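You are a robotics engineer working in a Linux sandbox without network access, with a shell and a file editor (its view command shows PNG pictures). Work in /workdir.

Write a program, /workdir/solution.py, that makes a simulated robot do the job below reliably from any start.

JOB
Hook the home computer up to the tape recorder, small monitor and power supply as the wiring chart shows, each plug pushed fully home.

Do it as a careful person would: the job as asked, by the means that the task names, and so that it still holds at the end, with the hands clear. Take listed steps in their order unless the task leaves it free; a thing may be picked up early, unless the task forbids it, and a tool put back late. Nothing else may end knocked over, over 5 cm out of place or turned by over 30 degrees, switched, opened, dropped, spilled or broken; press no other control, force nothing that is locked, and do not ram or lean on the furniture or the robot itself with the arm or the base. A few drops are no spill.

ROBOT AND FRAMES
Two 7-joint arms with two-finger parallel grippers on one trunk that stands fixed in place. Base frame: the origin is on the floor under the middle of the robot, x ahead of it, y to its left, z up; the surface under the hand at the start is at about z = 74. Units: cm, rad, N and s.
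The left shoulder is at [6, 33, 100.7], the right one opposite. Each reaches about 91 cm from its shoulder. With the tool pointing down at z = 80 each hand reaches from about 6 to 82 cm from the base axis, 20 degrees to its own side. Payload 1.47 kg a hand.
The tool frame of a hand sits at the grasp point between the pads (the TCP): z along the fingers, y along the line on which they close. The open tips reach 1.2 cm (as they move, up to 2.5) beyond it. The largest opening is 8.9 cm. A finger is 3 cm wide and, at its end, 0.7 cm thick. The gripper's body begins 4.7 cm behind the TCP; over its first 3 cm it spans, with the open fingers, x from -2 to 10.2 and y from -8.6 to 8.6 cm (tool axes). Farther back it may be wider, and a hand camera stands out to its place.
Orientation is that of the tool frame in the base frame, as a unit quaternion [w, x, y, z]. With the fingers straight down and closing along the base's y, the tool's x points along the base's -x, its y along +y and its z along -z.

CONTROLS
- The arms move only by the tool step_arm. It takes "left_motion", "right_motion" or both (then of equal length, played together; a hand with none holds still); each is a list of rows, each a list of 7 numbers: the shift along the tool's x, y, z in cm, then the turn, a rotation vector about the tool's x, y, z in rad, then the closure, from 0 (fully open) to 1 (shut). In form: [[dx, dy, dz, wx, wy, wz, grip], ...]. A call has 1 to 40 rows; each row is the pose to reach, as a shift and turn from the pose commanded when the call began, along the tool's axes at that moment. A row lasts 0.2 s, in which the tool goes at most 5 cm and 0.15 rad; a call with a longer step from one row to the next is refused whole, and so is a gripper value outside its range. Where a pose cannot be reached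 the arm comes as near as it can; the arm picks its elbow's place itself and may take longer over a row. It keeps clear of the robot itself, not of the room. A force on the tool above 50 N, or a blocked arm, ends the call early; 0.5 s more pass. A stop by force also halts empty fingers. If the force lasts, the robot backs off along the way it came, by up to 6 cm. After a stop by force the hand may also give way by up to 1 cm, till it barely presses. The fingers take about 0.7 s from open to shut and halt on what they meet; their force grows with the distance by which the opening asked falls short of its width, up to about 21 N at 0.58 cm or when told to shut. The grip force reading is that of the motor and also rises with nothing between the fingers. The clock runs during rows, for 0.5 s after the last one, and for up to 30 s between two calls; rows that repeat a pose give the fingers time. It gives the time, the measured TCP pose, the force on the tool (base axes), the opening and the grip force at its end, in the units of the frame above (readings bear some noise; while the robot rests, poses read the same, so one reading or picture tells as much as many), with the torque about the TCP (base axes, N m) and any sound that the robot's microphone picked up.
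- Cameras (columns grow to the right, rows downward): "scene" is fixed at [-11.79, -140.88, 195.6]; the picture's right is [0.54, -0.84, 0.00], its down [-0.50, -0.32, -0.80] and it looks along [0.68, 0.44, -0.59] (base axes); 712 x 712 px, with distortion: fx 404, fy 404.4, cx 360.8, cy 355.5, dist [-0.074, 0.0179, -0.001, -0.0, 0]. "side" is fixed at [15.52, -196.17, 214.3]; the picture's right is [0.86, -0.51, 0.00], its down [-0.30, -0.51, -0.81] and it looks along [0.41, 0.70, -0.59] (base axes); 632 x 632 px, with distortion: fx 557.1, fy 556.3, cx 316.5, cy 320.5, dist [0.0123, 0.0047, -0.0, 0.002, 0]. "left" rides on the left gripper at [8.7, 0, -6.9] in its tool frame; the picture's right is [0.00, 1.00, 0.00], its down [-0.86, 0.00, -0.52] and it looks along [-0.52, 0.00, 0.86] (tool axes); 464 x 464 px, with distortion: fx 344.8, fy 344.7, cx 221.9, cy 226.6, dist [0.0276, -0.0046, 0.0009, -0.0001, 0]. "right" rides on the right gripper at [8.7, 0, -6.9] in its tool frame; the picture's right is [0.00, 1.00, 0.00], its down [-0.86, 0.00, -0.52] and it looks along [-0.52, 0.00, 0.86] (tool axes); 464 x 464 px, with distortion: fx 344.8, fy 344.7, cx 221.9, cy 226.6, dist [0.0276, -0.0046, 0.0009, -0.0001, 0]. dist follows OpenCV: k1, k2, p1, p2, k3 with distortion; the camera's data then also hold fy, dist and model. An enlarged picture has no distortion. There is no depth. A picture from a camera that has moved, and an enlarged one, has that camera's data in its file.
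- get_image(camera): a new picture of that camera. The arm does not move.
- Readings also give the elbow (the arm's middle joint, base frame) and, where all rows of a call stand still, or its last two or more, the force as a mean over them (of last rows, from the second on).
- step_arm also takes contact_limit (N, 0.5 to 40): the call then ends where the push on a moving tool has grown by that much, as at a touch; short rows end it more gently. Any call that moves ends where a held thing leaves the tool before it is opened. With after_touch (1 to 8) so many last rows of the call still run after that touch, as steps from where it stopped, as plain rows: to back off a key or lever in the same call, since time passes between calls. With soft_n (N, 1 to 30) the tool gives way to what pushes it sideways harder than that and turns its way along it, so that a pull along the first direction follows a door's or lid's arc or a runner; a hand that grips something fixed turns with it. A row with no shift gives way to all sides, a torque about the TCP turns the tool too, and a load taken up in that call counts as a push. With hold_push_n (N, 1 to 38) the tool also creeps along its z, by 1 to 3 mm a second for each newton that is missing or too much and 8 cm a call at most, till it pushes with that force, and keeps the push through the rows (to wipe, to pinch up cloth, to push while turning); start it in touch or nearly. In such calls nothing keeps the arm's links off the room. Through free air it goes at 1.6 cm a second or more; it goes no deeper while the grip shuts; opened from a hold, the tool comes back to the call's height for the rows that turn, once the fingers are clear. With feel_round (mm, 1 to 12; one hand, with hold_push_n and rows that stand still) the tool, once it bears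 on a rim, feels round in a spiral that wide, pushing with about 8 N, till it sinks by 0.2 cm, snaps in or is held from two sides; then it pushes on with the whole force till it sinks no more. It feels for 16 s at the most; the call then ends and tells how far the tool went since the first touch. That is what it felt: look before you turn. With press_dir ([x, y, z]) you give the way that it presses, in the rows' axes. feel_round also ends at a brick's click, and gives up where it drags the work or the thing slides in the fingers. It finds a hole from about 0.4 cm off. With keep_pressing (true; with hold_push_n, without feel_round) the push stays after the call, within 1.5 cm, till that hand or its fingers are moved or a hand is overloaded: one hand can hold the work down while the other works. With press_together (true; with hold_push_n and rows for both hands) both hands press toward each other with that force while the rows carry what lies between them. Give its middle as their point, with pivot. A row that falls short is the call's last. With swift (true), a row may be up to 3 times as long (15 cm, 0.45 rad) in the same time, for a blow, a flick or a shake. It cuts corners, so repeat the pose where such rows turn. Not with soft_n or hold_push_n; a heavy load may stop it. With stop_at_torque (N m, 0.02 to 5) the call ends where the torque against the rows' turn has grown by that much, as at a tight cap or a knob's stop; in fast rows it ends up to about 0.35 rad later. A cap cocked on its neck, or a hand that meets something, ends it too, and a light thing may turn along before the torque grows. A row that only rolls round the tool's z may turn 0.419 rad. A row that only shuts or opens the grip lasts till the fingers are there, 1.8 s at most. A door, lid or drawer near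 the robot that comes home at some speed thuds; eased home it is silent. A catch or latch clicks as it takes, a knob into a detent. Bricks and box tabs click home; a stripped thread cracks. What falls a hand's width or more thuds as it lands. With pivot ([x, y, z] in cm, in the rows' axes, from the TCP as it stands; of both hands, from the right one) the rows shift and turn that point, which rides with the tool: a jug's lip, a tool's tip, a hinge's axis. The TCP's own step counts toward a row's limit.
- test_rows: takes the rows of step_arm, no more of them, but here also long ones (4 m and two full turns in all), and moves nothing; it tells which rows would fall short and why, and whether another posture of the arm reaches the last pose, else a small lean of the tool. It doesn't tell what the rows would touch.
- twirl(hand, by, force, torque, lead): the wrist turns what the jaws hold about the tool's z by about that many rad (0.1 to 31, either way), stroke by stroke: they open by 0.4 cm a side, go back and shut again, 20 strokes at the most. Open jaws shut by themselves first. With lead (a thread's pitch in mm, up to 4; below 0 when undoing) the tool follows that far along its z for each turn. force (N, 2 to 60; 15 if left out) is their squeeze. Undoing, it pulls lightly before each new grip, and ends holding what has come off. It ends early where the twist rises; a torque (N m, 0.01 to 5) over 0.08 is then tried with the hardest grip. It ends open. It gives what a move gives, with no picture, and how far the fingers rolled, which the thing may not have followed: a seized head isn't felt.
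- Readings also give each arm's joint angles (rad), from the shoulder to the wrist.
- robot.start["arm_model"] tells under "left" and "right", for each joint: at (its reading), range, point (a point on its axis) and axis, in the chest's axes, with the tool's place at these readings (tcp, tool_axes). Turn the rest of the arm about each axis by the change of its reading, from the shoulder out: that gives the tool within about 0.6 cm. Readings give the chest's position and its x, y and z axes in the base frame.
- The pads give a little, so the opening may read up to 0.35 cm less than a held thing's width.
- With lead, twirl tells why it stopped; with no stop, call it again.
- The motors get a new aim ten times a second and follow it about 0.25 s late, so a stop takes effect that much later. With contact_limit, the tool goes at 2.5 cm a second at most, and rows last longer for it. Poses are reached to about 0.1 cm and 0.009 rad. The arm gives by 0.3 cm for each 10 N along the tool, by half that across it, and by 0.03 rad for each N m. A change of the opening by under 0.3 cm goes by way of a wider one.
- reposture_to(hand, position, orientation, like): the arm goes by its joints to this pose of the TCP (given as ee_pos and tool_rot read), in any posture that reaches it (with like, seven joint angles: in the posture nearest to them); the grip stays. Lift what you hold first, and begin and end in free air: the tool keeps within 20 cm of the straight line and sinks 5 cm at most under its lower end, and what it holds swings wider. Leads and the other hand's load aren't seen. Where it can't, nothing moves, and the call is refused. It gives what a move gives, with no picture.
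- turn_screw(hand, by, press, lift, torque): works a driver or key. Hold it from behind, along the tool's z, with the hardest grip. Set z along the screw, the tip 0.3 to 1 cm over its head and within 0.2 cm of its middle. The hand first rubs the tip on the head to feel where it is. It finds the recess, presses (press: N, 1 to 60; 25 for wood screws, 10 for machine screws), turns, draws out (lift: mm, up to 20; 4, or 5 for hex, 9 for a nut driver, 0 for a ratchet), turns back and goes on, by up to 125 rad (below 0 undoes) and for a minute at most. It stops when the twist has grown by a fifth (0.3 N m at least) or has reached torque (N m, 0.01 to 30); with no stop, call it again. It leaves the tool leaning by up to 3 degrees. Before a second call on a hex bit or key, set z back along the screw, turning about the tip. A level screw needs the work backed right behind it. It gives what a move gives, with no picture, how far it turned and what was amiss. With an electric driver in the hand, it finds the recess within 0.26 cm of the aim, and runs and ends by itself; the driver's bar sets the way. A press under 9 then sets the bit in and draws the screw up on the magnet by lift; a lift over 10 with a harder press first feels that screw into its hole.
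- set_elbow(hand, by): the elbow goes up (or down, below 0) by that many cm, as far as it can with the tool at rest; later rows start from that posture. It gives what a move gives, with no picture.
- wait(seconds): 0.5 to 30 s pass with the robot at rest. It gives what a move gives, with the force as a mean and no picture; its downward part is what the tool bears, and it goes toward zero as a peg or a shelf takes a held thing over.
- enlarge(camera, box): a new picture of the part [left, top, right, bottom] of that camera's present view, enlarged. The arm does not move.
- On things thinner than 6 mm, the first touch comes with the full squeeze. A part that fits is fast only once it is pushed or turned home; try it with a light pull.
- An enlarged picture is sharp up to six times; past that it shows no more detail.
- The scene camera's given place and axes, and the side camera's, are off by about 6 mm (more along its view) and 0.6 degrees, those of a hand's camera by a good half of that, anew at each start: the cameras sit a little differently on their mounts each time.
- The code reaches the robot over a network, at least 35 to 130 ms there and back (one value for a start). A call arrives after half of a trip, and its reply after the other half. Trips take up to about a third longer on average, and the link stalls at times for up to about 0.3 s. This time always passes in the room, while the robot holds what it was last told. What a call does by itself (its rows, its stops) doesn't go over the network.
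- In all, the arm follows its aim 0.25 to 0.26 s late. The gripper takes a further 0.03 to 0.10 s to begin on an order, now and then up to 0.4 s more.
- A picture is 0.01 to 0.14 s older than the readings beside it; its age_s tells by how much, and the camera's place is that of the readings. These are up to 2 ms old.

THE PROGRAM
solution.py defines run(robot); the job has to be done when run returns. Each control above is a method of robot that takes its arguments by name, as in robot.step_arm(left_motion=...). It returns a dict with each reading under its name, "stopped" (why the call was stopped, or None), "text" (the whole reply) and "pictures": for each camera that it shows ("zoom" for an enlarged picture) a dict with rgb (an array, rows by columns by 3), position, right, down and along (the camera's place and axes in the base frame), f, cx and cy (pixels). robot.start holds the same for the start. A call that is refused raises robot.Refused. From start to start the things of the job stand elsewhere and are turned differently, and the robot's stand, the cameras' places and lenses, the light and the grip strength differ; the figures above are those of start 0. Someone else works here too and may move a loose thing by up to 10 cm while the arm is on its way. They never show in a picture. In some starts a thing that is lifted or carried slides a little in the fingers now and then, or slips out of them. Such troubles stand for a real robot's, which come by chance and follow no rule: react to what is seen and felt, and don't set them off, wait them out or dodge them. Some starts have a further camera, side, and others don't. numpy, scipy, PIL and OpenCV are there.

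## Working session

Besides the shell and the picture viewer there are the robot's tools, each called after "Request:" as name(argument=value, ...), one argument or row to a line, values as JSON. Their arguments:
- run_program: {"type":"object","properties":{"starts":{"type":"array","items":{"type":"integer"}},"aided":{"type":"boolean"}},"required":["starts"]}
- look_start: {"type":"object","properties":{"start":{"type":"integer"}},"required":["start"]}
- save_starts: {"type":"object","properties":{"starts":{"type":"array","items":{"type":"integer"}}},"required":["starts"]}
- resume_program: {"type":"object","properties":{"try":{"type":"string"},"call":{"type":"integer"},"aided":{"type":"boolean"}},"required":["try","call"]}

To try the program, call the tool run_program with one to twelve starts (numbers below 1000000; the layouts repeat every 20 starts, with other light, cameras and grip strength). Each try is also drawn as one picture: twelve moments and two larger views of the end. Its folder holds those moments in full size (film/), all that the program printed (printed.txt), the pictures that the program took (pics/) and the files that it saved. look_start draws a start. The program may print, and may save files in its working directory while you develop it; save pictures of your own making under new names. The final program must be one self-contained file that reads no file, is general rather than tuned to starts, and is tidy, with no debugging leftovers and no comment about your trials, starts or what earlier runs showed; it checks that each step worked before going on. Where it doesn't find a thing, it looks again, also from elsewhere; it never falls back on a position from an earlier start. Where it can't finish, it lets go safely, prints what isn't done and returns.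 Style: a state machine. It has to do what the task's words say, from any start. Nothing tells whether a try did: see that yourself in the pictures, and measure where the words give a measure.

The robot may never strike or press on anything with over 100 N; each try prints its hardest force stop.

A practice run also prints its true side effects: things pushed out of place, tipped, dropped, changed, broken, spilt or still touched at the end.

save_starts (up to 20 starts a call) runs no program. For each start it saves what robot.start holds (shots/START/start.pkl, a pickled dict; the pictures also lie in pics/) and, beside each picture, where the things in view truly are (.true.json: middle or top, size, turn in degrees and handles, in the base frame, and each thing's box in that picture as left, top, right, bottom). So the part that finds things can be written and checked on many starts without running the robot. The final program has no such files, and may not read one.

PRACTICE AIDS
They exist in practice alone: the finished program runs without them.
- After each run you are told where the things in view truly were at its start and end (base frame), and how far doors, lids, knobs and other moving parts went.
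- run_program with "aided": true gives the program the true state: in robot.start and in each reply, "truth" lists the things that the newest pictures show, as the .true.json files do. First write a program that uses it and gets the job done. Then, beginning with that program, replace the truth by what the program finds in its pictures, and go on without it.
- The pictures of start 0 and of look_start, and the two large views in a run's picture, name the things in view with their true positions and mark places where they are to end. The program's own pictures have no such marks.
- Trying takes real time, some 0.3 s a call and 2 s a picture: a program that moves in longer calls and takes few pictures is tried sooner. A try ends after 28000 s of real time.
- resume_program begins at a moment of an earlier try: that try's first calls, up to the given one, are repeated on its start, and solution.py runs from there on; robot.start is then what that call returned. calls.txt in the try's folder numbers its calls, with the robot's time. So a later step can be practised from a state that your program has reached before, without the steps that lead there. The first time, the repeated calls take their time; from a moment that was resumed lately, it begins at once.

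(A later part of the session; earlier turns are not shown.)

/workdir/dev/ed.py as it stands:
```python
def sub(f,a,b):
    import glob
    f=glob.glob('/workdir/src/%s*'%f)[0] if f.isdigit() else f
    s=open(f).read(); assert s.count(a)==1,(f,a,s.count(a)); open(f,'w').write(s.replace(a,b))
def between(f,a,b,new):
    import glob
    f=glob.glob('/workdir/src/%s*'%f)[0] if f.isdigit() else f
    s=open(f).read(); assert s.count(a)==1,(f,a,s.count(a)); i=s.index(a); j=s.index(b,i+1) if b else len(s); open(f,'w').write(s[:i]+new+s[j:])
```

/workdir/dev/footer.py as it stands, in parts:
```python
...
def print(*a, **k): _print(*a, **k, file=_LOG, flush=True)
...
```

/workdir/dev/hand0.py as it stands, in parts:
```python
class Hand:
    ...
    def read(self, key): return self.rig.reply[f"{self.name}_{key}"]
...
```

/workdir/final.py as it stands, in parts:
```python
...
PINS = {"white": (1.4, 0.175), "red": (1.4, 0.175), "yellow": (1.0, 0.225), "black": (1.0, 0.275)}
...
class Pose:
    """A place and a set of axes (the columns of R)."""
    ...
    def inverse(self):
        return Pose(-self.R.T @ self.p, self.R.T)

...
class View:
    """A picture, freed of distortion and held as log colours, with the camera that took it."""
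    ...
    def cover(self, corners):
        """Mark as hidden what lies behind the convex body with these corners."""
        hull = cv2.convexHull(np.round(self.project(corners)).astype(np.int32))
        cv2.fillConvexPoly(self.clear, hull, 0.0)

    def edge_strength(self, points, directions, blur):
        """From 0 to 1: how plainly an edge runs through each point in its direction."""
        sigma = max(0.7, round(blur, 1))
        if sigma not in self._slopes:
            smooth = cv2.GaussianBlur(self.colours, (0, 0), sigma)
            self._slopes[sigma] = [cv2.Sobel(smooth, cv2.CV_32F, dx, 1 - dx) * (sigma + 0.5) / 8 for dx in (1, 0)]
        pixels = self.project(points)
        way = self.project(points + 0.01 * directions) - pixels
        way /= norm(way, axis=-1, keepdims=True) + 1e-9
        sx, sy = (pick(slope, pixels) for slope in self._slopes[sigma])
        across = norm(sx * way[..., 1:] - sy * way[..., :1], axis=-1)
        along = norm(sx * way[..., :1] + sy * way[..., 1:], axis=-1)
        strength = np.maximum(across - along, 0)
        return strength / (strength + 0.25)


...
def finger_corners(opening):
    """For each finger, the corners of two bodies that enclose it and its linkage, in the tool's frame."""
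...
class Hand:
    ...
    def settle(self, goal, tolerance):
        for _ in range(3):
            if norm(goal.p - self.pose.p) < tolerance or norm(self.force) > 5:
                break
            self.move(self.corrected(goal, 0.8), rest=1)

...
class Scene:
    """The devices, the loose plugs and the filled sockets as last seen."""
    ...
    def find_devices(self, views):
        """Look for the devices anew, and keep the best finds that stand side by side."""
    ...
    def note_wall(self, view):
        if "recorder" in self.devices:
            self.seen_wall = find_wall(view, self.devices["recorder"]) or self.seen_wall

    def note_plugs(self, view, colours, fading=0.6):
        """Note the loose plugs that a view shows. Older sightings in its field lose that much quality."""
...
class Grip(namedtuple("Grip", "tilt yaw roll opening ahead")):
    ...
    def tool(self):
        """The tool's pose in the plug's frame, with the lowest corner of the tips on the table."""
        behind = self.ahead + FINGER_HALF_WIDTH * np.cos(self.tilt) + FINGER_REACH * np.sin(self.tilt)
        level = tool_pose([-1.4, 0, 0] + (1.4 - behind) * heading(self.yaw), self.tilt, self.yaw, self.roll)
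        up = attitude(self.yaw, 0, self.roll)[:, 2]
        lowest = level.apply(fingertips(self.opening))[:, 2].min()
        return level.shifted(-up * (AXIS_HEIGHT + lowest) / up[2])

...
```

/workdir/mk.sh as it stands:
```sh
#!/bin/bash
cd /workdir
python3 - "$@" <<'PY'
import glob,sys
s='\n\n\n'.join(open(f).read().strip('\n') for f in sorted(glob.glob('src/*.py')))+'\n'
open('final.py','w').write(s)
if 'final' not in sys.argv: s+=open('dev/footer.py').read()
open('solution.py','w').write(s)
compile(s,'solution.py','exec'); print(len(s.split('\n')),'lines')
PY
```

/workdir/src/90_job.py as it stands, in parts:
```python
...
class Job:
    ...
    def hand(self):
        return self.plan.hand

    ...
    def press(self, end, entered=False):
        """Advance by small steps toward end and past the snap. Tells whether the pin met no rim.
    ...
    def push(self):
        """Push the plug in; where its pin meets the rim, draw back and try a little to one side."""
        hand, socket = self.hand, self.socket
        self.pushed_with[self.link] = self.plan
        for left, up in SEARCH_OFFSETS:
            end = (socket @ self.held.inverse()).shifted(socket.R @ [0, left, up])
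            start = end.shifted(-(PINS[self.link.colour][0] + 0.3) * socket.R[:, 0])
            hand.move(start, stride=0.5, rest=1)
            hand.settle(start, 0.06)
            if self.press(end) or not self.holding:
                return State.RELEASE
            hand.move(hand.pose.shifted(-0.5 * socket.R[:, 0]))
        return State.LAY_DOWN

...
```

```bash
cd /workdir && for s in 122 125 130 132 135 137; do echo == $s; cat runs/012_start$s/printed.txt | tail -5; tail -4 runs/012_start$s/log.txt | cut -c1-220; ls -la --time-style=full-iso runs/012_start$s/log.txt; done; cat dev/seq.py
```

```text
== 122
   plugs 1.9s yellow [39.08  5.66 74.6 ] -13.8 (err [-0.18 -0.08  0.  ] -1.8) q1.77
   #9 repo r [ 0.6 -0.9 -0.2  2.7 -0.2  1.2 -2.6] p [ 32.03 -25.1   99.98] F [-0.3 -0.1  0.3] w 8.88/0  
   calib right True [0.08 0.2  0.05]
   v008   v009   v010
-rw-r--r-- 1 agent agent 2114 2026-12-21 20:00:26.074989658 +0000 runs/012_start122/log.txt
== 125
   #5 repo r [ 1.8 -0.2 -1.   2.1 -0.3  1.  -2.3] p [45.55 -5.01 99.94] F [-0.7  0.3 -0.6] w 8.89/0  
   calib right True [-0.3   0.08 -0.08]
   v005   v006   v007   devices 2.9s rec [67.85 33.98 74.  ] -0.4 (err [-0.1   0.18  0.  ] -0.4) q0.56; com [69.57  9.84 74.  ] 0.1 (err [ 0.02 -0.16  0.  ] 0.1) q0.52; mon [ 68.67 -28.6   74.  ] 0.6 (err [ 0.37 -0.1   0
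   wall 50.57719395013923
-rw-r--r-- 1 agent agent 1479 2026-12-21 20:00:30.140438682 +0000 runs/012_start125/log.txt
== 130
   wall 50.173917660203955
   plugs 2.2s red [64.49 18.89 74.6 ] 12.3 (err [-0.41 -0.08  0.  ] 0.3) q1.80; [58.28 41.48 74.6 ] 9.2 (err [-0.32 -0.06  0.  ] 0.2) q1.78
   plugs 2.2s white [61.09 34.52 74.6 ] -16.4 (err [-0.12 -0.19  0.  ] -0.4) q1.68; [57.64 24.08 74.6 ] -13.5 (err [-0.19 -0.18  0.  ] 0.5) q1.55
   #5 repo r [ 1.7 -0.2 -1.   2.1 -0.3  1.  -2.3] p [45.24 -5.15 99.97] F [ 0.7  0.1 -0.2] w 8.89/0  ['head pan, tilt: [0.195, 0.867]']
-rw-r--r-- 1 agent agent 1221 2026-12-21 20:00:33.644438890 +0000 runs/012_start130/log.txt
== 132
   wall 50.64580449650459
   plugs 2.5s red [43.59 38.88 74.6 ] -26.5 (err [-0.13  0.05  0.  ] -0.5) q1.76; [33.08 17.81 74.6 ] -26.4 (err [-0.28 -0.1   0.  ] -0.4) q1.73
   plugs 2.5s white [42.31 32.4  74.6 ] 3.3 (err [-0.19  0.05  0.  ] 0.3) q1.64; [42.87 20.38 74.6 ] 2.4 (err [-0.23  0.02  0.  ] -0.6) q1.24
   #5 repo r [ 0.6 -0.4  0.3  2.4 -0.   1.  -2.3] p [ 32.02  -5.03 100.01] F [-0.6 -0.3 -0.7] w 8.89/0  
-rw-r--r-- 1 agent agent 1363 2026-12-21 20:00:34.052438915 +0000 runs/012_start132/log.txt
== 135
   plugs 2.5s white [45.11 45.3  74.6 ] 32.0 (err [-0.16 -0.09  0.  ] -2.0) q1.49; [51.03 34.59 74.6 ] 19.9 (err [-1.21 -0.24  0.  ] -14.1) q1.10
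   #5 repo r [-0.1 -0.2  1.   2.1 -0.   1.  -2.2] p [35.18  4.71 99.97] F [-0.1  0.9 -0.4] w 8.87/0  
   calib right True [ 0.09 -0.09  0.48]
   v005   v006   v007
-rw-r--r-- 1 agent agent 1503 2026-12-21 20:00:27.089771812 +0000 runs/012_start135/log.txt
== 137
   #5 repo r [ 0.5 -0.3  0.4  2.3 -0.   1.  -2.2] p [ 31.95   0.05 100.01] F [ 0.3 -0.5  0. ] w 8.87/0  ['head pan, tilt: [0.202, 0.974]']
   calib right True [ 0.37 -0.02 -0.33]
   v005   v006   v007   devices 3.1s rec [52.88 40.04 74.  ] -3.1 (err [0.11 0.08 0.  ] -0.1) q0.55; com [54.52 14.79 74.  ] -0.0 (err [-0.03 -0.21  0.  ] -0.0) q0.51; mon [ 50.53 -23.83  74.  ] -2.7 (err [ 0.3  -0.12  0
   wall 54.938454983287144
-rw-r--r-- 1 agent agent 1502 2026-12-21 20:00:32.816438841 +0000 runs/012_start137/log.txt
import sys,glob,re,os
for d in sorted(glob.glob('runs/'+sys.argv[1])):
    f=d+'/log.txt' if os.path.exists(d+'/log.txt') else d+'/printed.txt'
    out=[];last=None
    for l in open(f):
        m=re.match(r'([A-Z_]{3,}) (\S+) call (\d+)',l)
        if m:
            s,link,c=m.groups()
            if s!='CHOOSE' and link!=last and link!='None': out.append('\n  '+'/'.join(x[:3] for x in link.split('/'))+'@'+c+':'); last=link
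            out.append({'CHOOSE':'.','APPROACH':'a','GRASP':'g','CARRY':'c','AIM':'i','PUSH':'P','RELEASE':'r','VERIFY':'v','LAY_DOWN':'L','SURVEY':'S','FINAL_CHECK':'F','TOUCH_TABLE':'T','FIRST_LOOK':'','FINISH':'Z','RESEAT':'R','REVISIT':'W'}.get(s,s))
        elif 'left the tool' in l: out.append('(drop)')
        elif 'BADHOLD' in l: out.append('(hold%s)'%l.split('pitch')[1].strip().replace(' gap ','/'))
        elif 'REFUSED' in l: out.append('(ref)')
        elif l.startswith('   plan') and 'False' in l: out.append('(resc)')
        elif l.startswith('   plan') and 'None' in l: out.append('(noplan)')
        elif l.startswith('   route') and 'None' in l: out.append('(noroute)')
        elif l.startswith('The '): out.append('OK')
        elif 'heard' in l and 'snap' not in l: out.append('(%s)'%l.split('heard:')[1].strip(" ']\n"))
        elif l.startswith(('All plugs','DEV ABORT','END','Traceback')): out.append(' '+l.strip())
    s=''.join(out)
    s=re.sub(r'\n  \S+@\d+:agciPrvOK\.','+',s)
    print(d[5:],s)
```

```bash
cd /workdir && cat dev/off.py; cat > dev/mem.py <<'E'
import resource,sys,time
sys.path.insert(0,'dev')
def rss(): return resource.getrusage(resource.RUSAGE_SELF).ru_maxrss//1024
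exec(open('final.py').read())
print('import',rss())
import pickle
def load(run,n):
    d=pickle.load(open(f'runs/{run}/v{n:03d}.pkl','rb'))
    v=View(d['pic']); tool=Pose(*d['tool']); v.camera=tool.inverse()@v.camera; v.camera=Pose(*d['mount'])@v.camera
    for c in finger_corners(d['opening']): v.cover(c)
    v.camera=tool@v.camera
    return v
s=Scene(74.)
for k in (2,5,8):
    vs=[load('012_start120',k+i) for i in range(3)]
    print([v.clear.shape for v in vs],rss())
    t=time.time(); s.find_devices(vs); print('dev',rss(),time.time()-t)
    s.note_wall(vs[0])
    t=time.time(); s.note_plugs(vs[0],list(PINS)); print('plugs',rss(),time.time()-t)
E
python3 dev/mem.py
```

```text
import glob,os,pickle,json,time,sys
for f in sorted(glob.glob('/workdir/src/[0-8]*.py')): exec(open(f).read())
rad=radians
np.set_printoptions(precision=2,suppress=True,linewidth=160)
I=Pose([0,0,0],np.eye(3))
def tool(r,h):
    w,x,y,z=r[h+'_tool_rot']; return Pose(r[h+'_ee_pos'],Rotation.from_quat([x,y,z,w]).as_matrix())
def load(f): return pickle.load(open(f,'rb'))
def calib(pic,read,h):
    v=View(pic); v.camera=tool(read,h).inverse()@v.camera
    return fit([v],finger_outline,I,[.25,.25,.3,.005,.005,.005],[.2,.08,.03])[0].inverse()
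def view(pic,read,h,C):
    v=View(pic); T=tool(read,h); v.camera=T@C@T.inverse()@v.camera
    for b in finger_corners(read[h+'_grip_width']): v.cover(T.apply(b))
    return v
def true_plugs(truth,col):
    return [Pose(np.array(t['centre'])+attitude(rad(t['yaw']+90),rad(t['tilt']-90))[:,0]*(3.8-t['size'][2]/2),attitude(rad(t['yaw']+90),rad(t['tilt']-90))) for t in truth if t['name']==col+' plug']
def draw(v,items,k=1,gamma=.7):
    im=(255*(np.clip(np.exp(v.colours)-10,0,255)/255)**gamma).astype(np.uint8)[...,::-1].copy()
    if k!=1: im=cv2.resize(im,None,fx=k,fy=k,interpolation=cv2.INTER_CUBIC)
    for P,c in items:
        for u in (v.project(P)+.5)*k-.5: cv2.circle(im,(int(np.clip(u[0]*16,-1e5,1e5)),int(np.clip(u[1]*16,-1e5,1e5))),16,c,-1,cv2.LINE_AA,4)
    return im[::-1,::-1].copy()
def label(im,s):
    cv2.putText(im,s,(3,14),0,.45,(0,0,0),3); cv2.putText(im,s,(3,14),0,.45,(0,255,255),1); return im
def tile(T,cols,out='view/a.png',size=None):
    T=[cv2.resize(t,(size,size),interpolation=cv2.INTER_AREA) if size else t for t in T]
    while len(T)%cols: T.append(np.zeros_like(T[0]))
    cv2.imwrite(out,np.vstack([np.hstack(T[i:i+cols]) for i in range(0,len(T),cols)]))
NAMES={'recorder':'tape recorder','computer':'home computer','monitor':'small monitor','supply':'power supply'}
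def true_device(truth,n):
    for t in truth or []:
        if t['name']==NAMES[n]:
            yw=rad(t['yaw']+90); return Pose(np.array([*t['centre'][:2],74.])-heading(yw)*(t['size'][1]/2-(0.7 if n=='monitor' else 0)),attitude(yw))
def startview(i,h):
    s=load(f'shots/{i}/start.pkl'); return view(s['pictures'][h],s,h,Pose(*load(f'shots/{i}/{h}_cal.pkl')))
def alltruth(i): return [t for f in glob.glob(f'shots/{i}/pics/*.true.json') for t in json.load(open(f))['things']]
class Rec:
    def __init__(s,f):
        d=s.d=load(f); s.f=f; s.name=f.split('/')[-2][:3]+'/'+f[-7:-4]; s.state=d['state']; s.link=d['link'] and Link(*d['link']); s.tool=Pose(*d['tool']); s.mount=Pose(*d['mount'])
        s.truth=[t for v in d['truth'].values() for t in v]; s.zoom='dist' not in d['pic']; s.hand=d['hand']
        s.held=d['held'] and Pose(*d['held']); s.plug=d['plug'] and Pose(*d['plug'])
        s.devices={k:Pose(*v) for k,v in (d['devices'] or {}).items()}; s.filled=[Link(*l) for l in d['filled'] or []]
    def view(s):
        v=View(s.d['pic']); v.camera=s.tool@s.mount@s.tool.inverse()@v.camera
        for b in finger_corners(s.d['opening']): v.cover(s.tool.apply(b))
        return v
    def socket(s,true=False):
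        D=true_device(s.truth,s.link.device) if true else s.devices.get(s.link.device)
        return D and D@Pose([0,SOCKETS[s.link.device][s.link.label],3],np.eye(3))
def recs(pat,state=None,zoom=None):
    for f in sorted(glob.glob(f'runs/{pat}/v*.pkl')):
        r=Rec(f)
        if (state is None or r.state in state.split()) and (zoom is None or r.zoom==zoom): yield r
import 82
[(464, 464), (464, 464), (464, 464)] 98
dev 227 2.3499183654785156
plugs 251 0.8424456119537354
[(464, 464), (464, 464), (464, 464)] 256
dev 256 1.8999733924865723
plugs 292 1.1938142776489258
[(464, 464), (464, 464), (464, 464)] 297
dev 297 2.2758255004882812
plugs 297 0.21403169631958008
```

```bash
cd /workdir && python3 - <<'E'
exec(open('dev/ed.py').read())
sub('30','''            self._slopes[sigma] = [cv2.Sobel(smooth, cv2.CV_32F, dx, 1 - dx) * (sigma + 0.5) / 8 for dx in (1, 0)]
''','''            self._slopes = dict(list(self._slopes.items())[-2:])
            self._slopes[sigma] = [cv2.Sobel(smooth, cv2.CV_32F, dx, 1 - dx) * (sigma + 0.5) / 8 for dx in (1, 0)]
''')
E
./mk.sh; python3 dev/mem.py; awk '/^APPROACH black/{f=1} f' runs/012_start136/log.txt | cut -c1-210 | head -90
```

```text
1671 lines
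import 83
[(464, 464), (464, 464), (464, 464)] 98
dev 183 2.3889529705047607
plugs 188 0.7052233219146729
[(464, 464), (464, 464), (464, 464)] 193
dev 193 1.8309202194213867
plugs 193 0.7261567115783691
[(464, 464), (464, 464), (464, 464)] 194
dev 194 2.378032922744751
plugs 194 0.20521903038024902
APPROACH black/computer/POWER call 205 t 475 rt 1598
   #206 step r 5 p [ 42.28 -17.38  89.94] F [ 0.1 -0.3  0.4] w 2.52/0  
   route right [36.44  4.61 92.58] 2
   #207 repo r [ 0.4 -0.8 -0.1  2.4 -0.1  1.4 -2.8] p [ 33.95 -24.94 107.01] F [-0.3 -0.6 -0.2] w 2.52/0  
   #208 repo r [-1.1 -0.2  1.9  2.1  0.2  1.  -2.3] p [36.44  4.66 92.62] F [0.1 0.1 0.6] w 2.52/0  
   #209 step r 4 p [36.47  4.65 85.45] F [ 0.6  0.7 -0.5] w 2.52/0  
   v060   track ['[49.59 15.02 74.  ] -0.2 (err [0.04 0.02 0.  ] -0.2)']
   plugs 1.2s black [38.56  4.5  74.6 ] 2.8 (err [-0.04 -0.07  0.  ] -0.2) q1.87; [46.38 -5.06 74.6 ] 100.4 (err [  7.26 -10.03   0.  ] 97.4) q1.22; [ 47.68 -10.01  74.6 ] -65.7 (err [  8.3  -15.03   0.  ] -68.
GRASP black/computer/POWER call 210 t 488 rt 1612
   #211 step r 4 p [36.56  4.38 78.97] F [-0.1 -0.4 -0.4] w 2.52/0  
   v061   refit 0.2s [38.56  4.54 74.6 ] 2.7 (err [-0.04 -0.03  0.  ] -0.3) m 0.43 shift [0.01 0.04 0.  ] pitch 0.0 roll 0
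   #213 step r 6 p [36.56  4.56 76.97] F [ 1.1 -0.2  0.8] w 2.52/0 stopped in row 6 (right hand): the force on the tool changed by as much as was asked 
   #214 step r 2 p [36.57  4.61 76.86] F [-0.6 -0.4  5.8] w 2.52/0  
   #215 step r 4 p [36.6   4.63 76.94] F [-1.4  0.3  6.7] w 1.43/28  
   v062   refit 1.6s [38.83  4.73 74.6 ] 3.5 (err [ 0.31 -0.07 -0.28] 0.5 tp 6) m 0.41 shift [ 0.28 -0.01  0.  ] pitch 6.8 roll -3
   held [38.51  4.71 75.03] 3.5 (err [ 0.04 -0.06  0.18] 0.5 tp 6)
CARRY black/computer/POWER call 216 t 500 rt 1638
   #217 step r 13 p [42.64  4.62 81.47] F [-0.3  0.  -0.8] w 1.43/28  
   v063   track ['[49.59 15.02 74.  ] -0.2 (err [0.04 0.02 0.  ] -0.2)']
   #219 step r 7 p [45.12  4.58 78.15] F [ 0.  -0.5 -0.2] w 1.43/28  
AIM black/computer/POWER call 219 t 512 rt 1671
   v064   ring [49.53  4.51 77.  ] [-0.01 -0.01  0.  ] true err [-0.02  0.01  0.  ]
   refit 1.3s [46.97  4.55 76.11] -0.4 (err [-0.02 -0.02  0.06] 0.6 tp 6) m 0.33 shift [-0.07  0.02  0.  ] pitch 6.2 roll -3
   held [46.96  4.55 76.21] -0.4 (err [-0.01 -0.02  0.17] 0.6 tp 6)
PUSH black/computer/POWER call 220 t 512 rt 1674
   #221 step r 4 p [45.13  4.59 78.16] F [-0.3  0.   0.1] w 0.00/21 stopped in row 1 (right hand): the held thing left the tool 
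   #222 step r 2 p [46.09  4.49 78.75] F [0.1 0.6 0.4] w 0.00/21  
   #223 step r 2 p [46.4   4.52 78.95] F [-0.3  0.  -0.2] w 0.00/21  
   #224 step r 3 p [46.63  4.55 78.94] F [ 0.3 -0.8 -0.4] w 0.00/21  
RELEASE black/computer/POWER call 224 t 519 rt 1683
   #225 step r 2 p [46.63  4.54 78.94] F [ 0.3  0.6 -0.1] w 0.00/21  
   #226 step r 4 p [46.63  4.54 78.94] F [ 0.  -1.3  0.1] w 2.46/0  
   #227 step r 6 p [45.91  4.56 83.93] F [ 0.7 -0.1  0.8] w 2.46/0  
VERIFY black/computer/POWER call 227 t 524 rt 1688
   v065   track ['[49.58 14.97 74.  ] 0.3 (err [ 0.03 -0.03  0.  ] 0.3)']
   plugs 0.5s black [46.38 -5.06 74.6 ] 100.4 (err [ -0.07 -10.12   0.  ] 102.4) q1.22; [ 47.68 -10.01  74.6 ] -65.7 (err [  1.4  -15.02   0.  ] -63.7) q1.00; [ 40.8  -42.51  74.6 ] 176.7 (err [ -4.34 -47.74   
   v066   refit 0.8s [49.18  4.44 76.99] 1.2 (err [ 2.4  -0.53  2.39] 3.2) m 0.08 shift [-0.25 -0.03 -0.01] pitch 0.3 roll 18
   refit 0.9s [49.2   4.37 77.  ] -0.0 (err [ 2.42 -0.6   2.4 ] 2.0) m 0.09 shift [ 0.57 -0.1   0.  ] pitch 0.0 roll -1
   seated None
   ring [49.49  4.5  77.  ] [-0.13  0.03  0.  ] true err [-0.06  0.    0.  ]
   #230 step r 5 p [42.98  4.6  90.06] F [-0.3  0.1 -0.2] w 2.46/0  
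   v067   track ['[49.52 14.98 74.  ] -0.0 (err [-0.03 -0.02  0.  ] -0.0)']
   plugs 0.9s black [46.7  5.  74.6] -2.2 (err [-0.09 -0.05  0.  ] -0.2) q2.01; [ 40.8  -42.51  74.6 ] 176.7 (err [ -4.34 -47.74   0.  ] 178.7) q0.79
   TRUE gap [array([-2.75,  0.55, -2.4 ])] home False
CHOOSE black/computer/POWER call 231 t 530 rt 1701
   plan 0.9s ('right', array([3., 0., 0.]), (2.5, 0.35), 25, True)
APPROACH black/computer/POWER call 231 t 530 rt 1702
   #232 repo r [-1.4 -0.5  2.1  1.8  0.4  1.1 -2.6] p [44.71  5.12 92.64] F [-0.7 -0.2 -0.4] w 2.46/0  
   #233 step r 4 p [44.71  4.96 85.5 ] F [-1.5  1.2  0.1] w 2.46/0  
   v068   track ['[49.54 15.03 74.  ] 0.0 (err [-0.01  0.03  0.  ] 0.0)']
   plugs 1.1s black [46.79  5.04 74.6 ] -1.5 (err [-0.01 -0.01  0.  ] 0.5) q1.92; [ 40.8  -42.51  74.6 ] 176.7 (err [ -4.34 -47.74   0.  ] 178.7) q0.79
GRASP black/computer/POWER call 234 t 536 rt 1711
   #235 step r 4 p [44.79  5.17 79.04] F [-0.9 -0.4 -0.5] w 2.46/0  
   v069   refit 0.2s [46.84  5.05 74.6 ] -1.9 (err [0.04 0.   0.  ] 0.1) m 0.41 shift [0.05 0.01 0.  ] pitch 0.0 roll 0
   #237 step r 6 p [44.92  5.1  76.59] F [ 0.6 -0.3 -0.1] w 2.46/0  
   #238 step r 4 p [44.9   5.11 76.6 ] F [-0.7  0.2  0.6] w 1.43/28  
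   v070   refit 1.6s [46.83  5.01 74.6 ] -2.1 (err [ 0.04 -0.03 -0.  ] -0.1) m 0.35 shift [-0.   -0.02  0.  ] pitch 0.1 roll -1
   held [46.81  5.02 74.62] -2.1 (err [ 0.01 -0.03  0.02] -0.1)
CARRY black/computer/POWER call 239 t 547 rt 1725
   #240 step r 9 p [42.68  4.54 81.6 ] F [-0.1  0.5 -0.3] w 1.43/28  
   v071   track ['[49.54 15.03 74.  ] 0.0 (err [-0.01  0.03  0.  ] 0.0)']
   #242 step r 7 p [45.16  4.57 78.25] F [-0.3  0.2  0.3] w 1.43/28  
AIM black/computer/POWER call 242 t 556 rt 1747
   v072   ring [49.51  4.51 77.  ] [-0.03 -0.02  0.  ] true err [-0.04  0.01  0.  ]
   refit 1.3s [46.97  4.52 76.27] -0.8 (err [-0.13 -0.08 -0.03] -0.8) m 0.30 shift [-0.11 -0.01  0.  ] pitch -2.7 roll -1
   held [46.97  4.52 76.27] -0.8 (err [-0.13 -0.08 -0.03] -0.8)
PUSH black/computer/POWER call 243 t 556 rt 1750
   #244 step r 4 p [46.28  4.5  78.86] F [-0.4  0.   0.1] w 1.43/28  
   #245 step r 3 p [46.53  4.49 78.87] F [ 0.4 -0.9 -2.8] w 1.43/28  
   #246 step r 3 p [46.69  4.53 78.86] F [-4.4 -4.3 -0.3] w 1.43/28  
   #247 step r 3 p [46.85  4.5  78.85] F [-5.7 -3.2 -0.3] w 1.43/28  
   #248 step r 3 p [46.96  4.49 78.83] F [-6.8 -2.9  2.4] w 1.43/27  
   #249 step r 3 p [47.03  4.47 78.84] F [-9.3 -3.   0.4] w 1.43/28  
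   #250 step r 3 p [47.38  4.48 78.87] F [-7.9 -0.9 -0.9] w 1.43/27  ['heard: snap']
   #251 step r 3 p [47.45  4.49 78.87] F [-9.6  0.7  0.1] w 1.43/28  
   #252 step r 3 p [47.46  4.48 78.87] F [-10.6   1.8   0.5] w 1.43/28  
   #253 step r 3 p [47.49  4.46 78.87] F [-10.6   3.4  -1.4] w 1.43/28  
   #254 step r 3 p [47.49  4.45 78.88] F [-14.4   4.1   0.9] w 1.43/28  
RELEASE black/computer/POWER call 254 t 576 rt 1794
   #255 step r 2 p [47.49  4.46 78.88] F [ 2.  -0.4 -3.2] w 1.43/28  
   #256 step r 4 p [47.49  4.46 78.88] F [ 0.9 -0.6  0.7] w 2.51/0  
   #257 step r 6 p [46.87  4.35 83.85] F [-0.5  0.5  0. ] w 2.51/0  
VERIFY black/computer/POWER call 257 t 581 rt 1801
   v073   track ['[49.57 14.99 74.  ] 0.2 (err [ 0.02 -0.01  0.  ] 0.2)']
   plugs 0.3s black [ 40.8  -42.51  74.6 ] 176.7 (err [ -9.59 -46.88  -2.02] 175.7 tp 2) q0.79
   v074   refit 0.8s [49.41  4.46 76.99] 0.4 (err [-0.09 -0.06  0.04] -0.6 tp 2) m 0.42 shift [-0.01 -0.03 -0.01] pitch 0.1 roll 2
   seated [-0.21 -0.03 -0.01]
The black plug is in the computer's POWER socket.
   TRUE gap [array([-0.05,  0.02, -0.05])] home True
CHOOSE black/computer/POWER call 259 t 581 rt 1807
```

```bash
cd /workdir && python3 - <<'E'
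exec(open('dev/ed.py').read())
sub('90','''            hand.settle(start, 0.06)
            if self.press(end) or not self.holding:
''','''            hand.settle(start, 0.06)
            if not self.holding:
                break
            if self.press(end) or not self.holding:
''')
E
./mk.sh; rm -rf runs/012_start1{22,25,30,32,35,37,38,39}/v*.pkl
```

```text
1673 lines
```

Request:
run_program(
  starts=[142,155,157,158,159,145,150,152],
  aided=true,
)

```text
start 142: the program ran to its end; ended at 450 s after 286 calls; force stops 0; side effects: none; picture: runs/013_start142/film.png
truly, at the start (base frame, cm): white lead middle [30.2, 29.8, 74.4]; white plug middle [39.5, 33.4, 74.6], turned -105.0 degrees; white plug middle [36.8, 22.4, 74.6], turned -103.0 degrees; red lead middle [30.3, 29.7, 74.4]; red plug middle [40.0, 41.0, 74.6], turned -92.0 degrees; red plug middle [39.5, 18.7, 74.6], turned -82.0 degrees; yellow lead middle [25.1, -7.1, 74.3]; yellow plug middle [37.9, 6.0, 74.6], turned -102.0 degrees; yellow plug middle [31.6, -24.3, 74.6], turned -102.0 degrees; black lead middle [37.4, -8.0, 74.4]; black plug middle [41.4, 0.5, 74.6], turned -90.0 degrees; small monitor middle [55.3, -28.2, 84.5], turned -88.0 degrees; power supply middle [60.5, -11.5, 78.5], turned -90.0 degrees; tape recorder middle [59.3, 34.5, 77.3], turned -90.0 degrees; home computer middle [59.8, 10.0, 77.5], turned -90.0 degrees
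truly, at the end (base frame, cm): white lead middle [39.8, 26.0, 75.6]; white plug middle [47.4, 31.5, 77.0], turned -90.0 degrees; white plug middle [48.3, 20.5, 77.0], turned -90.0 degrees; red lead middle [38.8, 25.1, 75.6]; red plug middle [47.4, 37.5, 77.0], turned -90.0 degrees; red plug middle [48.3, 13.5, 77.0], turned -90.0 degrees; yellow lead middle [35.6, -7.5, 75.2]; yellow plug middle [48.1, 6.5, 77.0], turned -90.0 degrees; yellow plug middle [43.3, -22.4, 76.9], turned -88.0 degrees; black lead middle [40.0, -7.5, 75.1]; black plug middle [48.1, -0.5, 77.0], turned -91.0 degrees; tape recorder middle [59.3, 34.5, 77.3], turned -90.0 degrees; power supply middle [60.5, -11.5, 78.5], turned -90.0 degrees; small monitor middle [55.3, -28.2, 84.5], turned -88.0 degrees; home computer middle [59.8, 10.0, 77.5], turned -90.0 degrees
home 7 attempts 9 calls 286

start 155: the program ran to its end; ended at 447 s after 278 calls; force stops 0; side effects: none; picture: runs/013_start155/film.png
truly, at the start (base frame, cm): white lead middle [40.8, 35.3, 74.3]; white plug middle [44.2, 44.8, 74.6], turned -56.0 degrees; white plug middle [50.9, 34.8, 74.6], turned -56.0 degrees; red lead middle [35.8, 38.7, 74.3]; red plug middle [45.6, 50.1, 74.6], turned -92.0 degrees; red plug middle [45.0, 26.6, 74.6], turned -92.0 degrees; yellow lead middle [41.9, 2.0, 74.3]; yellow plug middle [54.0, 15.9, 74.6], turned -94.0 degrees; yellow plug middle [50.0, -14.6, 74.6], turned -102.0 degrees; black lead middle [48.8, 3.9, 74.4]; black plug middle [56.2, 6.4, 74.6], turned -132.0 degrees; power supply middle [69.1, -1.3, 78.5], turned -90.0 degrees; small monitor middle [68.8, -18.5, 84.5], turned -90.0 degrees; tape recorder middle [68.5, 44.7, 77.3],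 turned -89.0 degrees; home computer middle [69.6, 19.8, 77.5], turned -90.0 degrees
truly, at the end (base frame, cm): white lead middle [49.4, 35.5, 76.0]; white plug middle [57.0, 41.3, 77.0], turned -89.0 degrees; white plug middle [58.1, 30.3, 77.0], turned -90.0 degrees; red lead middle [48.2, 35.2, 75.4]; red plug middle [56.9, 47.3, 77.0], turned -89.0 degrees; red plug middle [58.1, 23.3, 77.0], turned -90.0 degrees; yellow lead middle [47.2, 2.2, 75.4]; yellow plug middle [57.9, 16.3, 77.0], turned -90.0 degrees; yellow plug middle [57.1, -12.3, 76.9], turned -89.0 degrees; black lead middle [49.1, 2.7, 74.9]; black plug middle [57.9, 9.3, 77.0], turned -90.0 degrees; power supply middle [69.1, -1.3, 78.5], turned -90.0 degrees; tape recorder middle [68.9, 44.6, 77.3], turned -89.0 degrees; home computer middle [69.6, 19.8, 77.5], turned -90.0 degrees; small monitor middle [68.8, -18.5, 84.5], turned -90.0 degrees
home 7 attempts 8 calls 278

start 157: the program ran to its end; ended at 430 s after 264 calls; force stops 0; side effects: none; picture: runs/013_start157/film.png
truly, at the start (base frame, cm): white lead middle [35.8, 33.4, 74.3]; white plug middle [44.6, 38.4, 74.6], turned -97.0 degrees; white plug middle [43.1, 26.4, 74.6], turned -97.0 degrees; red lead middle [25.9, 27.7, 74.1]; red plug middle [34.2, 40.4, 74.6], turned -84.0 degrees; red plug middle [36.7, 17.0, 74.6], turned -84.0 degrees; yellow lead middle [30.7, -3.4, 74.3]; yellow plug middle [41.4, 11.4, 74.6], turned -93.0 degrees; yellow plug middle [39.7, -19.5, 74.6], turned -93.0 degrees; black lead middle [39.4, -2.2, 74.4]; black plug middle [43.5, 6.2, 74.6], turned -91.0 degrees; tape recorder middle [63.5, 39.4, 77.3], turned -93.0 degrees; power supply middle [62.4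, -6.2, 78.5], turned -91.0 degrees; small monitor middle [60.7, -24.6, 84.5], turned -95.0 degrees; home computer middle [64.8, 15.0, 77.5], turned -90.0 degrees
truly, at the end (base frame, cm): white lead middle [44.5, 31.1, 76.1]; white plug middle [51.9, 36.9, 77.0], turned -93.0 degrees; white plug middle [53.3, 25.5, 77.0], turned -90.0 degrees; red lead middle [43.7, 30.8, 75.4]; red plug middle [52.1, 42.9, 77.0], turned -93.0 degrees; red plug middle [53.3, 18.5, 77.0], turned -90.0 degrees; yellow lead middle [41.1, -2.2, 75.4]; yellow plug middle [53.1, 11.5, 77.0], turned -90.0 degrees; yellow plug middle [49.6, -17.5, 77.0], turned -94.0 degrees; black lead middle [43.3, -1.8, 74.9]; black plug middle [53.1, 4.5, 77.0], turned -90.0 degrees; power supply middle [62.4, -6.2, 78.5], turned -91.0 degrees; tape recorder middle [63.9, 39.3, 77.3], turned -93.0 degrees; small monitor middle [60.7, -24.6, 84.5], turned -95.0 degrees; home computer middle [64.8, 15.0, 77.5], turned -90.0 degrees
home 7 attempts 8 calls 264

start 158: the program ran to its end; ended at 412 s after 255 calls; force stops 0; side effects: none; picture: runs/013_start158/film.png
truly, at the start (base frame, cm): white lead middle [36.8, 27.8, 74.5]; white plug middle [43.8, 35.0, 74.6], turned -78.0 degrees; white plug middle [45.9, 23.4, 74.6], turned -81.0 degrees; red lead middle [36.6, 27.1, 74.4]; red plug middle [44.2, 39.6, 74.6], turned -87.0 degrees; red plug middle [47.8, 16.5, 74.6], turned -84.0 degrees; yellow lead middle [30.3, -5.6, 74.3]; yellow plug middle [34.7, 12.2, 74.6], turned -72.0 degrees; yellow plug middle [44.5, -17.2, 74.6], turned -72.0 degrees; black lead middle [42.4, -8.0, 74.4]; black plug middle [46.4, 0.5, 74.6], turned -90.0 degrees; tape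 recorder middle [64.3, 34.5, 77.3], turned -90.0 degrees; small monitor middle [60.2, -28.7, 84.5], turned -90.0 degrees; power supply middle [65.5, -11.5, 78.5], turned -90.0 degrees; home computer middle [64.8, 10.0, 77.5], turned -90.0 degrees
truly, at the end (base frame, cm): white lead middle [44.7, 26.0, 75.8]; white plug middle [52.3, 31.5, 77.0], turned -90.0 degrees; white plug middle [53.3, 20.5, 77.0], turned -90.0 degrees; red lead middle [43.8, 25.0, 75.5]; red plug middle [52.4, 37.5, 77.0], turned -90.0 degrees; red plug middle [53.3, 13.5, 77.0], turned -90.0 degrees; yellow lead middle [40.6, -7.3, 75.2]; yellow plug middle [53.1, 6.5, 77.0], turned -90.0 degrees; yellow plug middle [48.5, -22.5, 76.9], turned -91.0 degrees; black lead middle [45.0, -7.5, 75.0]; black plug middle [53.1, -0.5, 77.0], turned -90.0 degrees; tape recorder middle [64.3, 34.5, 77.3], turned -90.0 degrees; small monitor middle [60.2, -28.7, 84.5], turned -90.0 degrees; power supply middle [65.5, -11.5, 78.5], turned -90.0 degrees; home computer middle [64.8, 10.0, 77.5], turned -90.0 degrees
home 7 attempts 9 calls 255

start 159: the program ran to its end; ended at 414 s after 257 calls; force stops 0; side effects: none; picture: runs/013_start159/film.png
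truly, at the start (base frame, cm): white lead middle [38.9, 32.0, 74.3]; white plug middle [48.3, 35.9, 74.6], turned -104.0 degrees; white plug middle [45.4, 24.2, 74.6], turned -104.0 degrees; red lead middle [28.3, 30.7, 74.3]; red plug middle [40.7, 39.2, 74.6], turned -106.0 degrees; red plug middle [34.2, 16.7, 74.6], turned -106.0 degrees; yellow lead middle [32.0, 2.1, 74.3]; yellow plug middle [45.1, 14.8, 74.6], turned -103.0 degrees; yellow plug middle [37.9, -15.3, 74.6], turned -103.0 degrees; black lead middle [38.9, -6.9, 74.4]; black plug middle [43.2, 1.5, 74.6], turned -92.0 degrees; tape recorder middle [64.3, 34.5, 77.3], turned -90.0 degrees; power supply middle [61.9, -11.3, 78.5], turned -92.0 degrees; small monitor middle [63.3, -29.5, 84.5], turned -93.0 degrees; home computer middle [64.8, 10.0, 77.5], turned -90.0 degrees
truly, at the end (base frame, cm): white lead middle [44.7, 25.8, 76.1]; white plug middle [52.3, 31.5, 77.0], turned -90.0 degrees; white plug middle [53.3, 20.5, 77.0], turned -90.0 degrees; red lead middle [43.6, 25.5, 75.4]; red plug middle [52.4, 37.5, 77.0], turned -90.0 degrees; red plug middle [53.3, 13.5, 77.0], turned -90.0 degrees; yellow lead middle [42.3, -7.8, 75.4]; yellow plug middle [53.1, 6.5, 77.0], turned -90.0 degrees; yellow plug middle [51.9, -22.7, 77.0], turned -92.0 degrees; black lead middle [43.0, -6.5, 74.8]; black plug middle [53.1, -0.5, 76.9], turned -90.0 degrees; power supply middle [61.9, -11.3, 78.5], turned -92.0 degrees; tape recorder middle [64.3, 34.5, 77.3], turned -90.0 degrees; home computer middle [64.8, 10.0, 77.5], turned -90.0 degrees; small monitor middle [63.3, -29.5, 84.5], turned -93.0 degrees
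home 7 attempts 8 calls 257

start 145: the program ran to its end; ended at 512 s after 290 calls; force stops 0; side effects: none; picture: runs/013_start145/film.png
truly, at the start (base frame, cm): white lead middle [49.3, 30.8, 74.3]; white plug middle [58.4, 35.0, 74.6], turned -102.0 degrees; white plug middle [56.0, 23.3, 74.6], turned -102.0 degrees; red lead middle [44.8, 31.8, 74.3]; red plug middle [57.7, 39.6, 74.6], turned -109.0 degrees; red plug middle [49.9, 17.4, 74.6], turned -109.0 degrees; yellow lead middle [43.9, -8.6, 74.3]; yellow plug middle [49.3, 8.9, 74.6], turned -75.0 degrees; yellow plug middle [57.4, -21.0, 74.6], turned -75.0 degrees; black lead middle [54.2, -6.8, 74.4]; black plug middle [58.5, 1.5, 74.6], turned -93.0 degrees
truly, at the end (base frame, cm): white lead middle [59.4, 25.4, 76.0]; white plug middle [66.7, 30.9, 77.0], turned -90.0 degrees; white plug middle [68.3, 20.5, 77.0], turned -90.0 degrees; red lead middle [58.2, 25.1, 75.4]; red plug middle [66.8, 36.9, 77.0], turned -91.0 degrees; red plug middle [68.3, 13.5, 77.0], turned -90.0 degrees; yellow lead middle [57.3, -7.7, 75.4]; yellow plug middle [68.1, 6.5, 77.0], turned -90.0 degrees; yellow plug middle [67.1, -22.3, 76.9], turned -90.0 degrees; black lead middle [58.1, -6.8, 74.9]; black plug middle [68.1, -0.5, 77.0], turned -90.0 degrees; power supply middle [77.1, -11.4, 78.5], turned -93.0 degrees; tape recorder middle [78.7, 33.8, 77.3], turned -90.0 degrees; small monitor middle [78.8, -28.5, 84.5], turned -90.0 degrees; home computer middle [79.8, 10.0, 77.5], turned -90.0 degrees
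home 7 attempts 10 calls 290

start 150: the program ran to its end; ended at 444 s after 249 calls; force stops 0; side effects: none; picture: runs/013_start150/film.png
truly, at the start (base frame, cm): white lead middle [50.5, 31.9, 74.4]; white plug middle [60.1, 35.0, 74.6], turned -106.0 degrees; white plug middle [56.7, 24.4, 74.6], turned -104.0 degrees; red lead middle [51.4, 28.0, 74.4]; red plug middle [57.4, 41.4, 74.6], turned -81.0 degrees; red plug middle [63.7, 18.8, 74.6], turned -78.0 degrees; yellow lead middle [42.5, -6.6, 74.2]; yellow plug middle [49.7, 10.2, 74.6], turned -81.0 degrees; yellow plug middle [54.7, -20.4, 74.6], turned -81.0 degrees; black lead middle [56.6, -8.3, 74.4]; black plug middle [60.5, 0.3, 74.6], turned -89.0 degrees; small monitor middle [77.4, -28.6, 84.5], turned -94.0 degrees; power supply middle [79.8, -11.4, 78.5], turned -89.0 degrees
truly, at the end (base frame, cm): white lead middle [59.7, 25.8, 76.1]; white plug middle [67.3, 31.5, 77.0], turned -90.0 degrees; white plug middle [68.3, 20.5, 77.0], turned -91.0 degrees; red lead middle [62.6, 24.3, 76.3]; red plug middle [67.4, 37.5, 77.0], turned -90.0 degrees; red plug middle [68.3, 13.5, 77.0], turned -90.0 degrees; yellow lead middle [56.6, -6.9, 75.1]; yellow plug middle [68.1, 6.5, 77.0], turned -90.0 degrees; yellow plug middle [66.1, -21.6, 76.9], turned -94.0 degrees; black lead middle [59.6, -7.5, 75.0]; black plug middle [68.1, -0.5, 77.0], turned -90.0 degrees; tape recorder middle [79.3, 34.5, 77.3], turned -90.0 degrees; power supply middle [79.8, -11.4, 78.5], turned -89.0 degrees; small monitor middle [77.4, -28.6, 84.5], turned -94.0 degrees; home computer middle [79.8, 10.0, 77.5], turned -90.0 degrees
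home 7 attempts 9 calls 249

start 152: the program ran to its end; ended at 400 s after 260 calls; force stops 1, the hardest at 50 N; side effects: none; picture: runs/013_start152/film.png
truly, at the start (base frame, cm): white lead middle [33.5, 25.9, 74.3]; white plug middle [41.3, 32.3, 74.6], turned -87.0 degrees; white plug middle [41.9, 20.3, 74.6], turned -87.0 degrees; red lead middle [28.9, 33.1, 74.3]; red plug middle [42.6, 39.3, 74.6], turned -116.0 degrees; red plug middle [32.3, 18.3, 74.6], turned -116.0 degrees; yellow lead middle [31.3, -7.3, 74.3]; yellow plug middle [43.3, 6.5, 74.6], turned -99.0 degrees; yellow plug middle [38.7, -24.2, 74.6], turned -99.0 degrees; black lead middle [37.4, -8.0, 74.4]; black plug middle [41.4, 0.5, 74.6], turned -90.0 degrees; power supply middle [60.5, -11.5, 78.5], turned -90.0 degrees; small monitor middle [55.1, -27.6, 84.5], turned -90.0 degrees; home computer middle [59.8, 10.0, 77.5], turned -90.0 degrees; tape recorder middle [59.0, 33.8, 77.3], turned -89.0 degrees
truly, at the end (base frame, cm): white lead middle [39.6, 25.3, 76.0]; white plug middle [47.3, 30.6, 77.0], turned -89.0 degrees; white plug middle [48.3, 20.5, 77.0], turned -90.0 degrees; red lead middle [38.3, 24.9, 75.4]; red plug middle [47.2, 36.6, 77.0], turned -89.0 degrees; red plug middle [48.3, 13.5, 77.0], turned -90.0 degrees; yellow lead middle [35.4, -6.9, 75.2]; yellow plug middle [48.1, 6.5, 77.0], turned -90.0 degrees; yellow plug middle [43.4, -21.5, 76.9], turned -88.0 degrees; black lead middle [40.0, -7.6, 75.0]; black plug middle [48.1, -0.5, 77.0], turned -90.0 degrees; tape recorder middle [59.2, 33.8, 77.3], turned -89.0 degrees; small monitor middle [55.1, -27.6, 84.5], turned -90.0 degrees; power supply middle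 [60.5, -11.5, 78.5], turned -90.0 degrees; home computer middle [59.8, 10.0, 77.5], turned -90.0 degrees
home 7 attempts 8 calls 260
```

```bash
cd /workdir; python3 dev/seq.py '013*'; grep -n 'stopped' runs/013_start152/log.txt | cut -c1-240; grep -n -i 'force' runs/013_start152/calls.txt | cut -c1-200 | head
```

```text
013_start142 ST.++
  red/com/MIC@82:a.+++
  yel/mon/VID@178:agciL.S.agciPrvOK.+F.Z All plugs are home. END calls 286 rt 1000
013_start145 ST.++++++
  bla/com/POW@208:a(ref).agL.agci(hold14.4/0.02)L.agciPrvOK.F.Z All plugs are home. END calls 290 rt 1063
013_start150 ST.+++
  whi/com/EAR@107:a.agciPrvOK.++
  bla/com/POW@201:a(ref).agciPrvOK.F.Z All plugs are home. END calls 249 rt 988
013_start152 ST.++
  red/com/MIC@83:a.agciPrvOK.++++F.Z All plugs are home. END calls 260 rt 874
013_start155 ST.+
  whi/com/EAR@68:S.agciPrvOK.++++
  bla/com/POW@229:a(noroute).agciPrvOK.F.Z All plugs are home. END calls 278 rt 970
013_start157 ST.+++
  red/com/MIC@120:a.agciPrvOK.+++F.Z All plugs are home. END calls 264 rt 946
013_start158 ST.+
  red/rec/MIC@47:a.agciPrvOK.+
  whi/com/EAR@111:a.agciPrvOK.+++F.Z All plugs are home. END calls 255 rt 893
013_start159 ST.+
  whi/com/EAR@50:a.agciPrvOK.+++++F.Z All plugs are home. END calls 257 rt 903
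35:   #16 step r 22 p [ 37.74 -19.66  76.74] F [-0.7  0.1  0.3] w 0.00/22 stopped in row 11 (right hand): the force on the tool changed by as much as was asked ['head pan, tilt: [0.168, 1.002]']
52:   #25 step l 6 p [40.46 32.31 76.59] F [-0.4 -0.6  0.5] w 2.47/0 stopped in row 6 (left hand): the force on the tool changed by as much as was asked ['head pan, tilt: [0.168, 1.002]']
174:   #94 step l 6 p [31.29 18.47 76.61] F [ 0.  -0.4  0. ] w 2.47/0 stopped in row 6 (left hand): the force on the tool passed its limit at 50 N (the readings are from after the stop) ['head pan, tilt: [0.168, 1.002]', 'stops so far: 1, t
```

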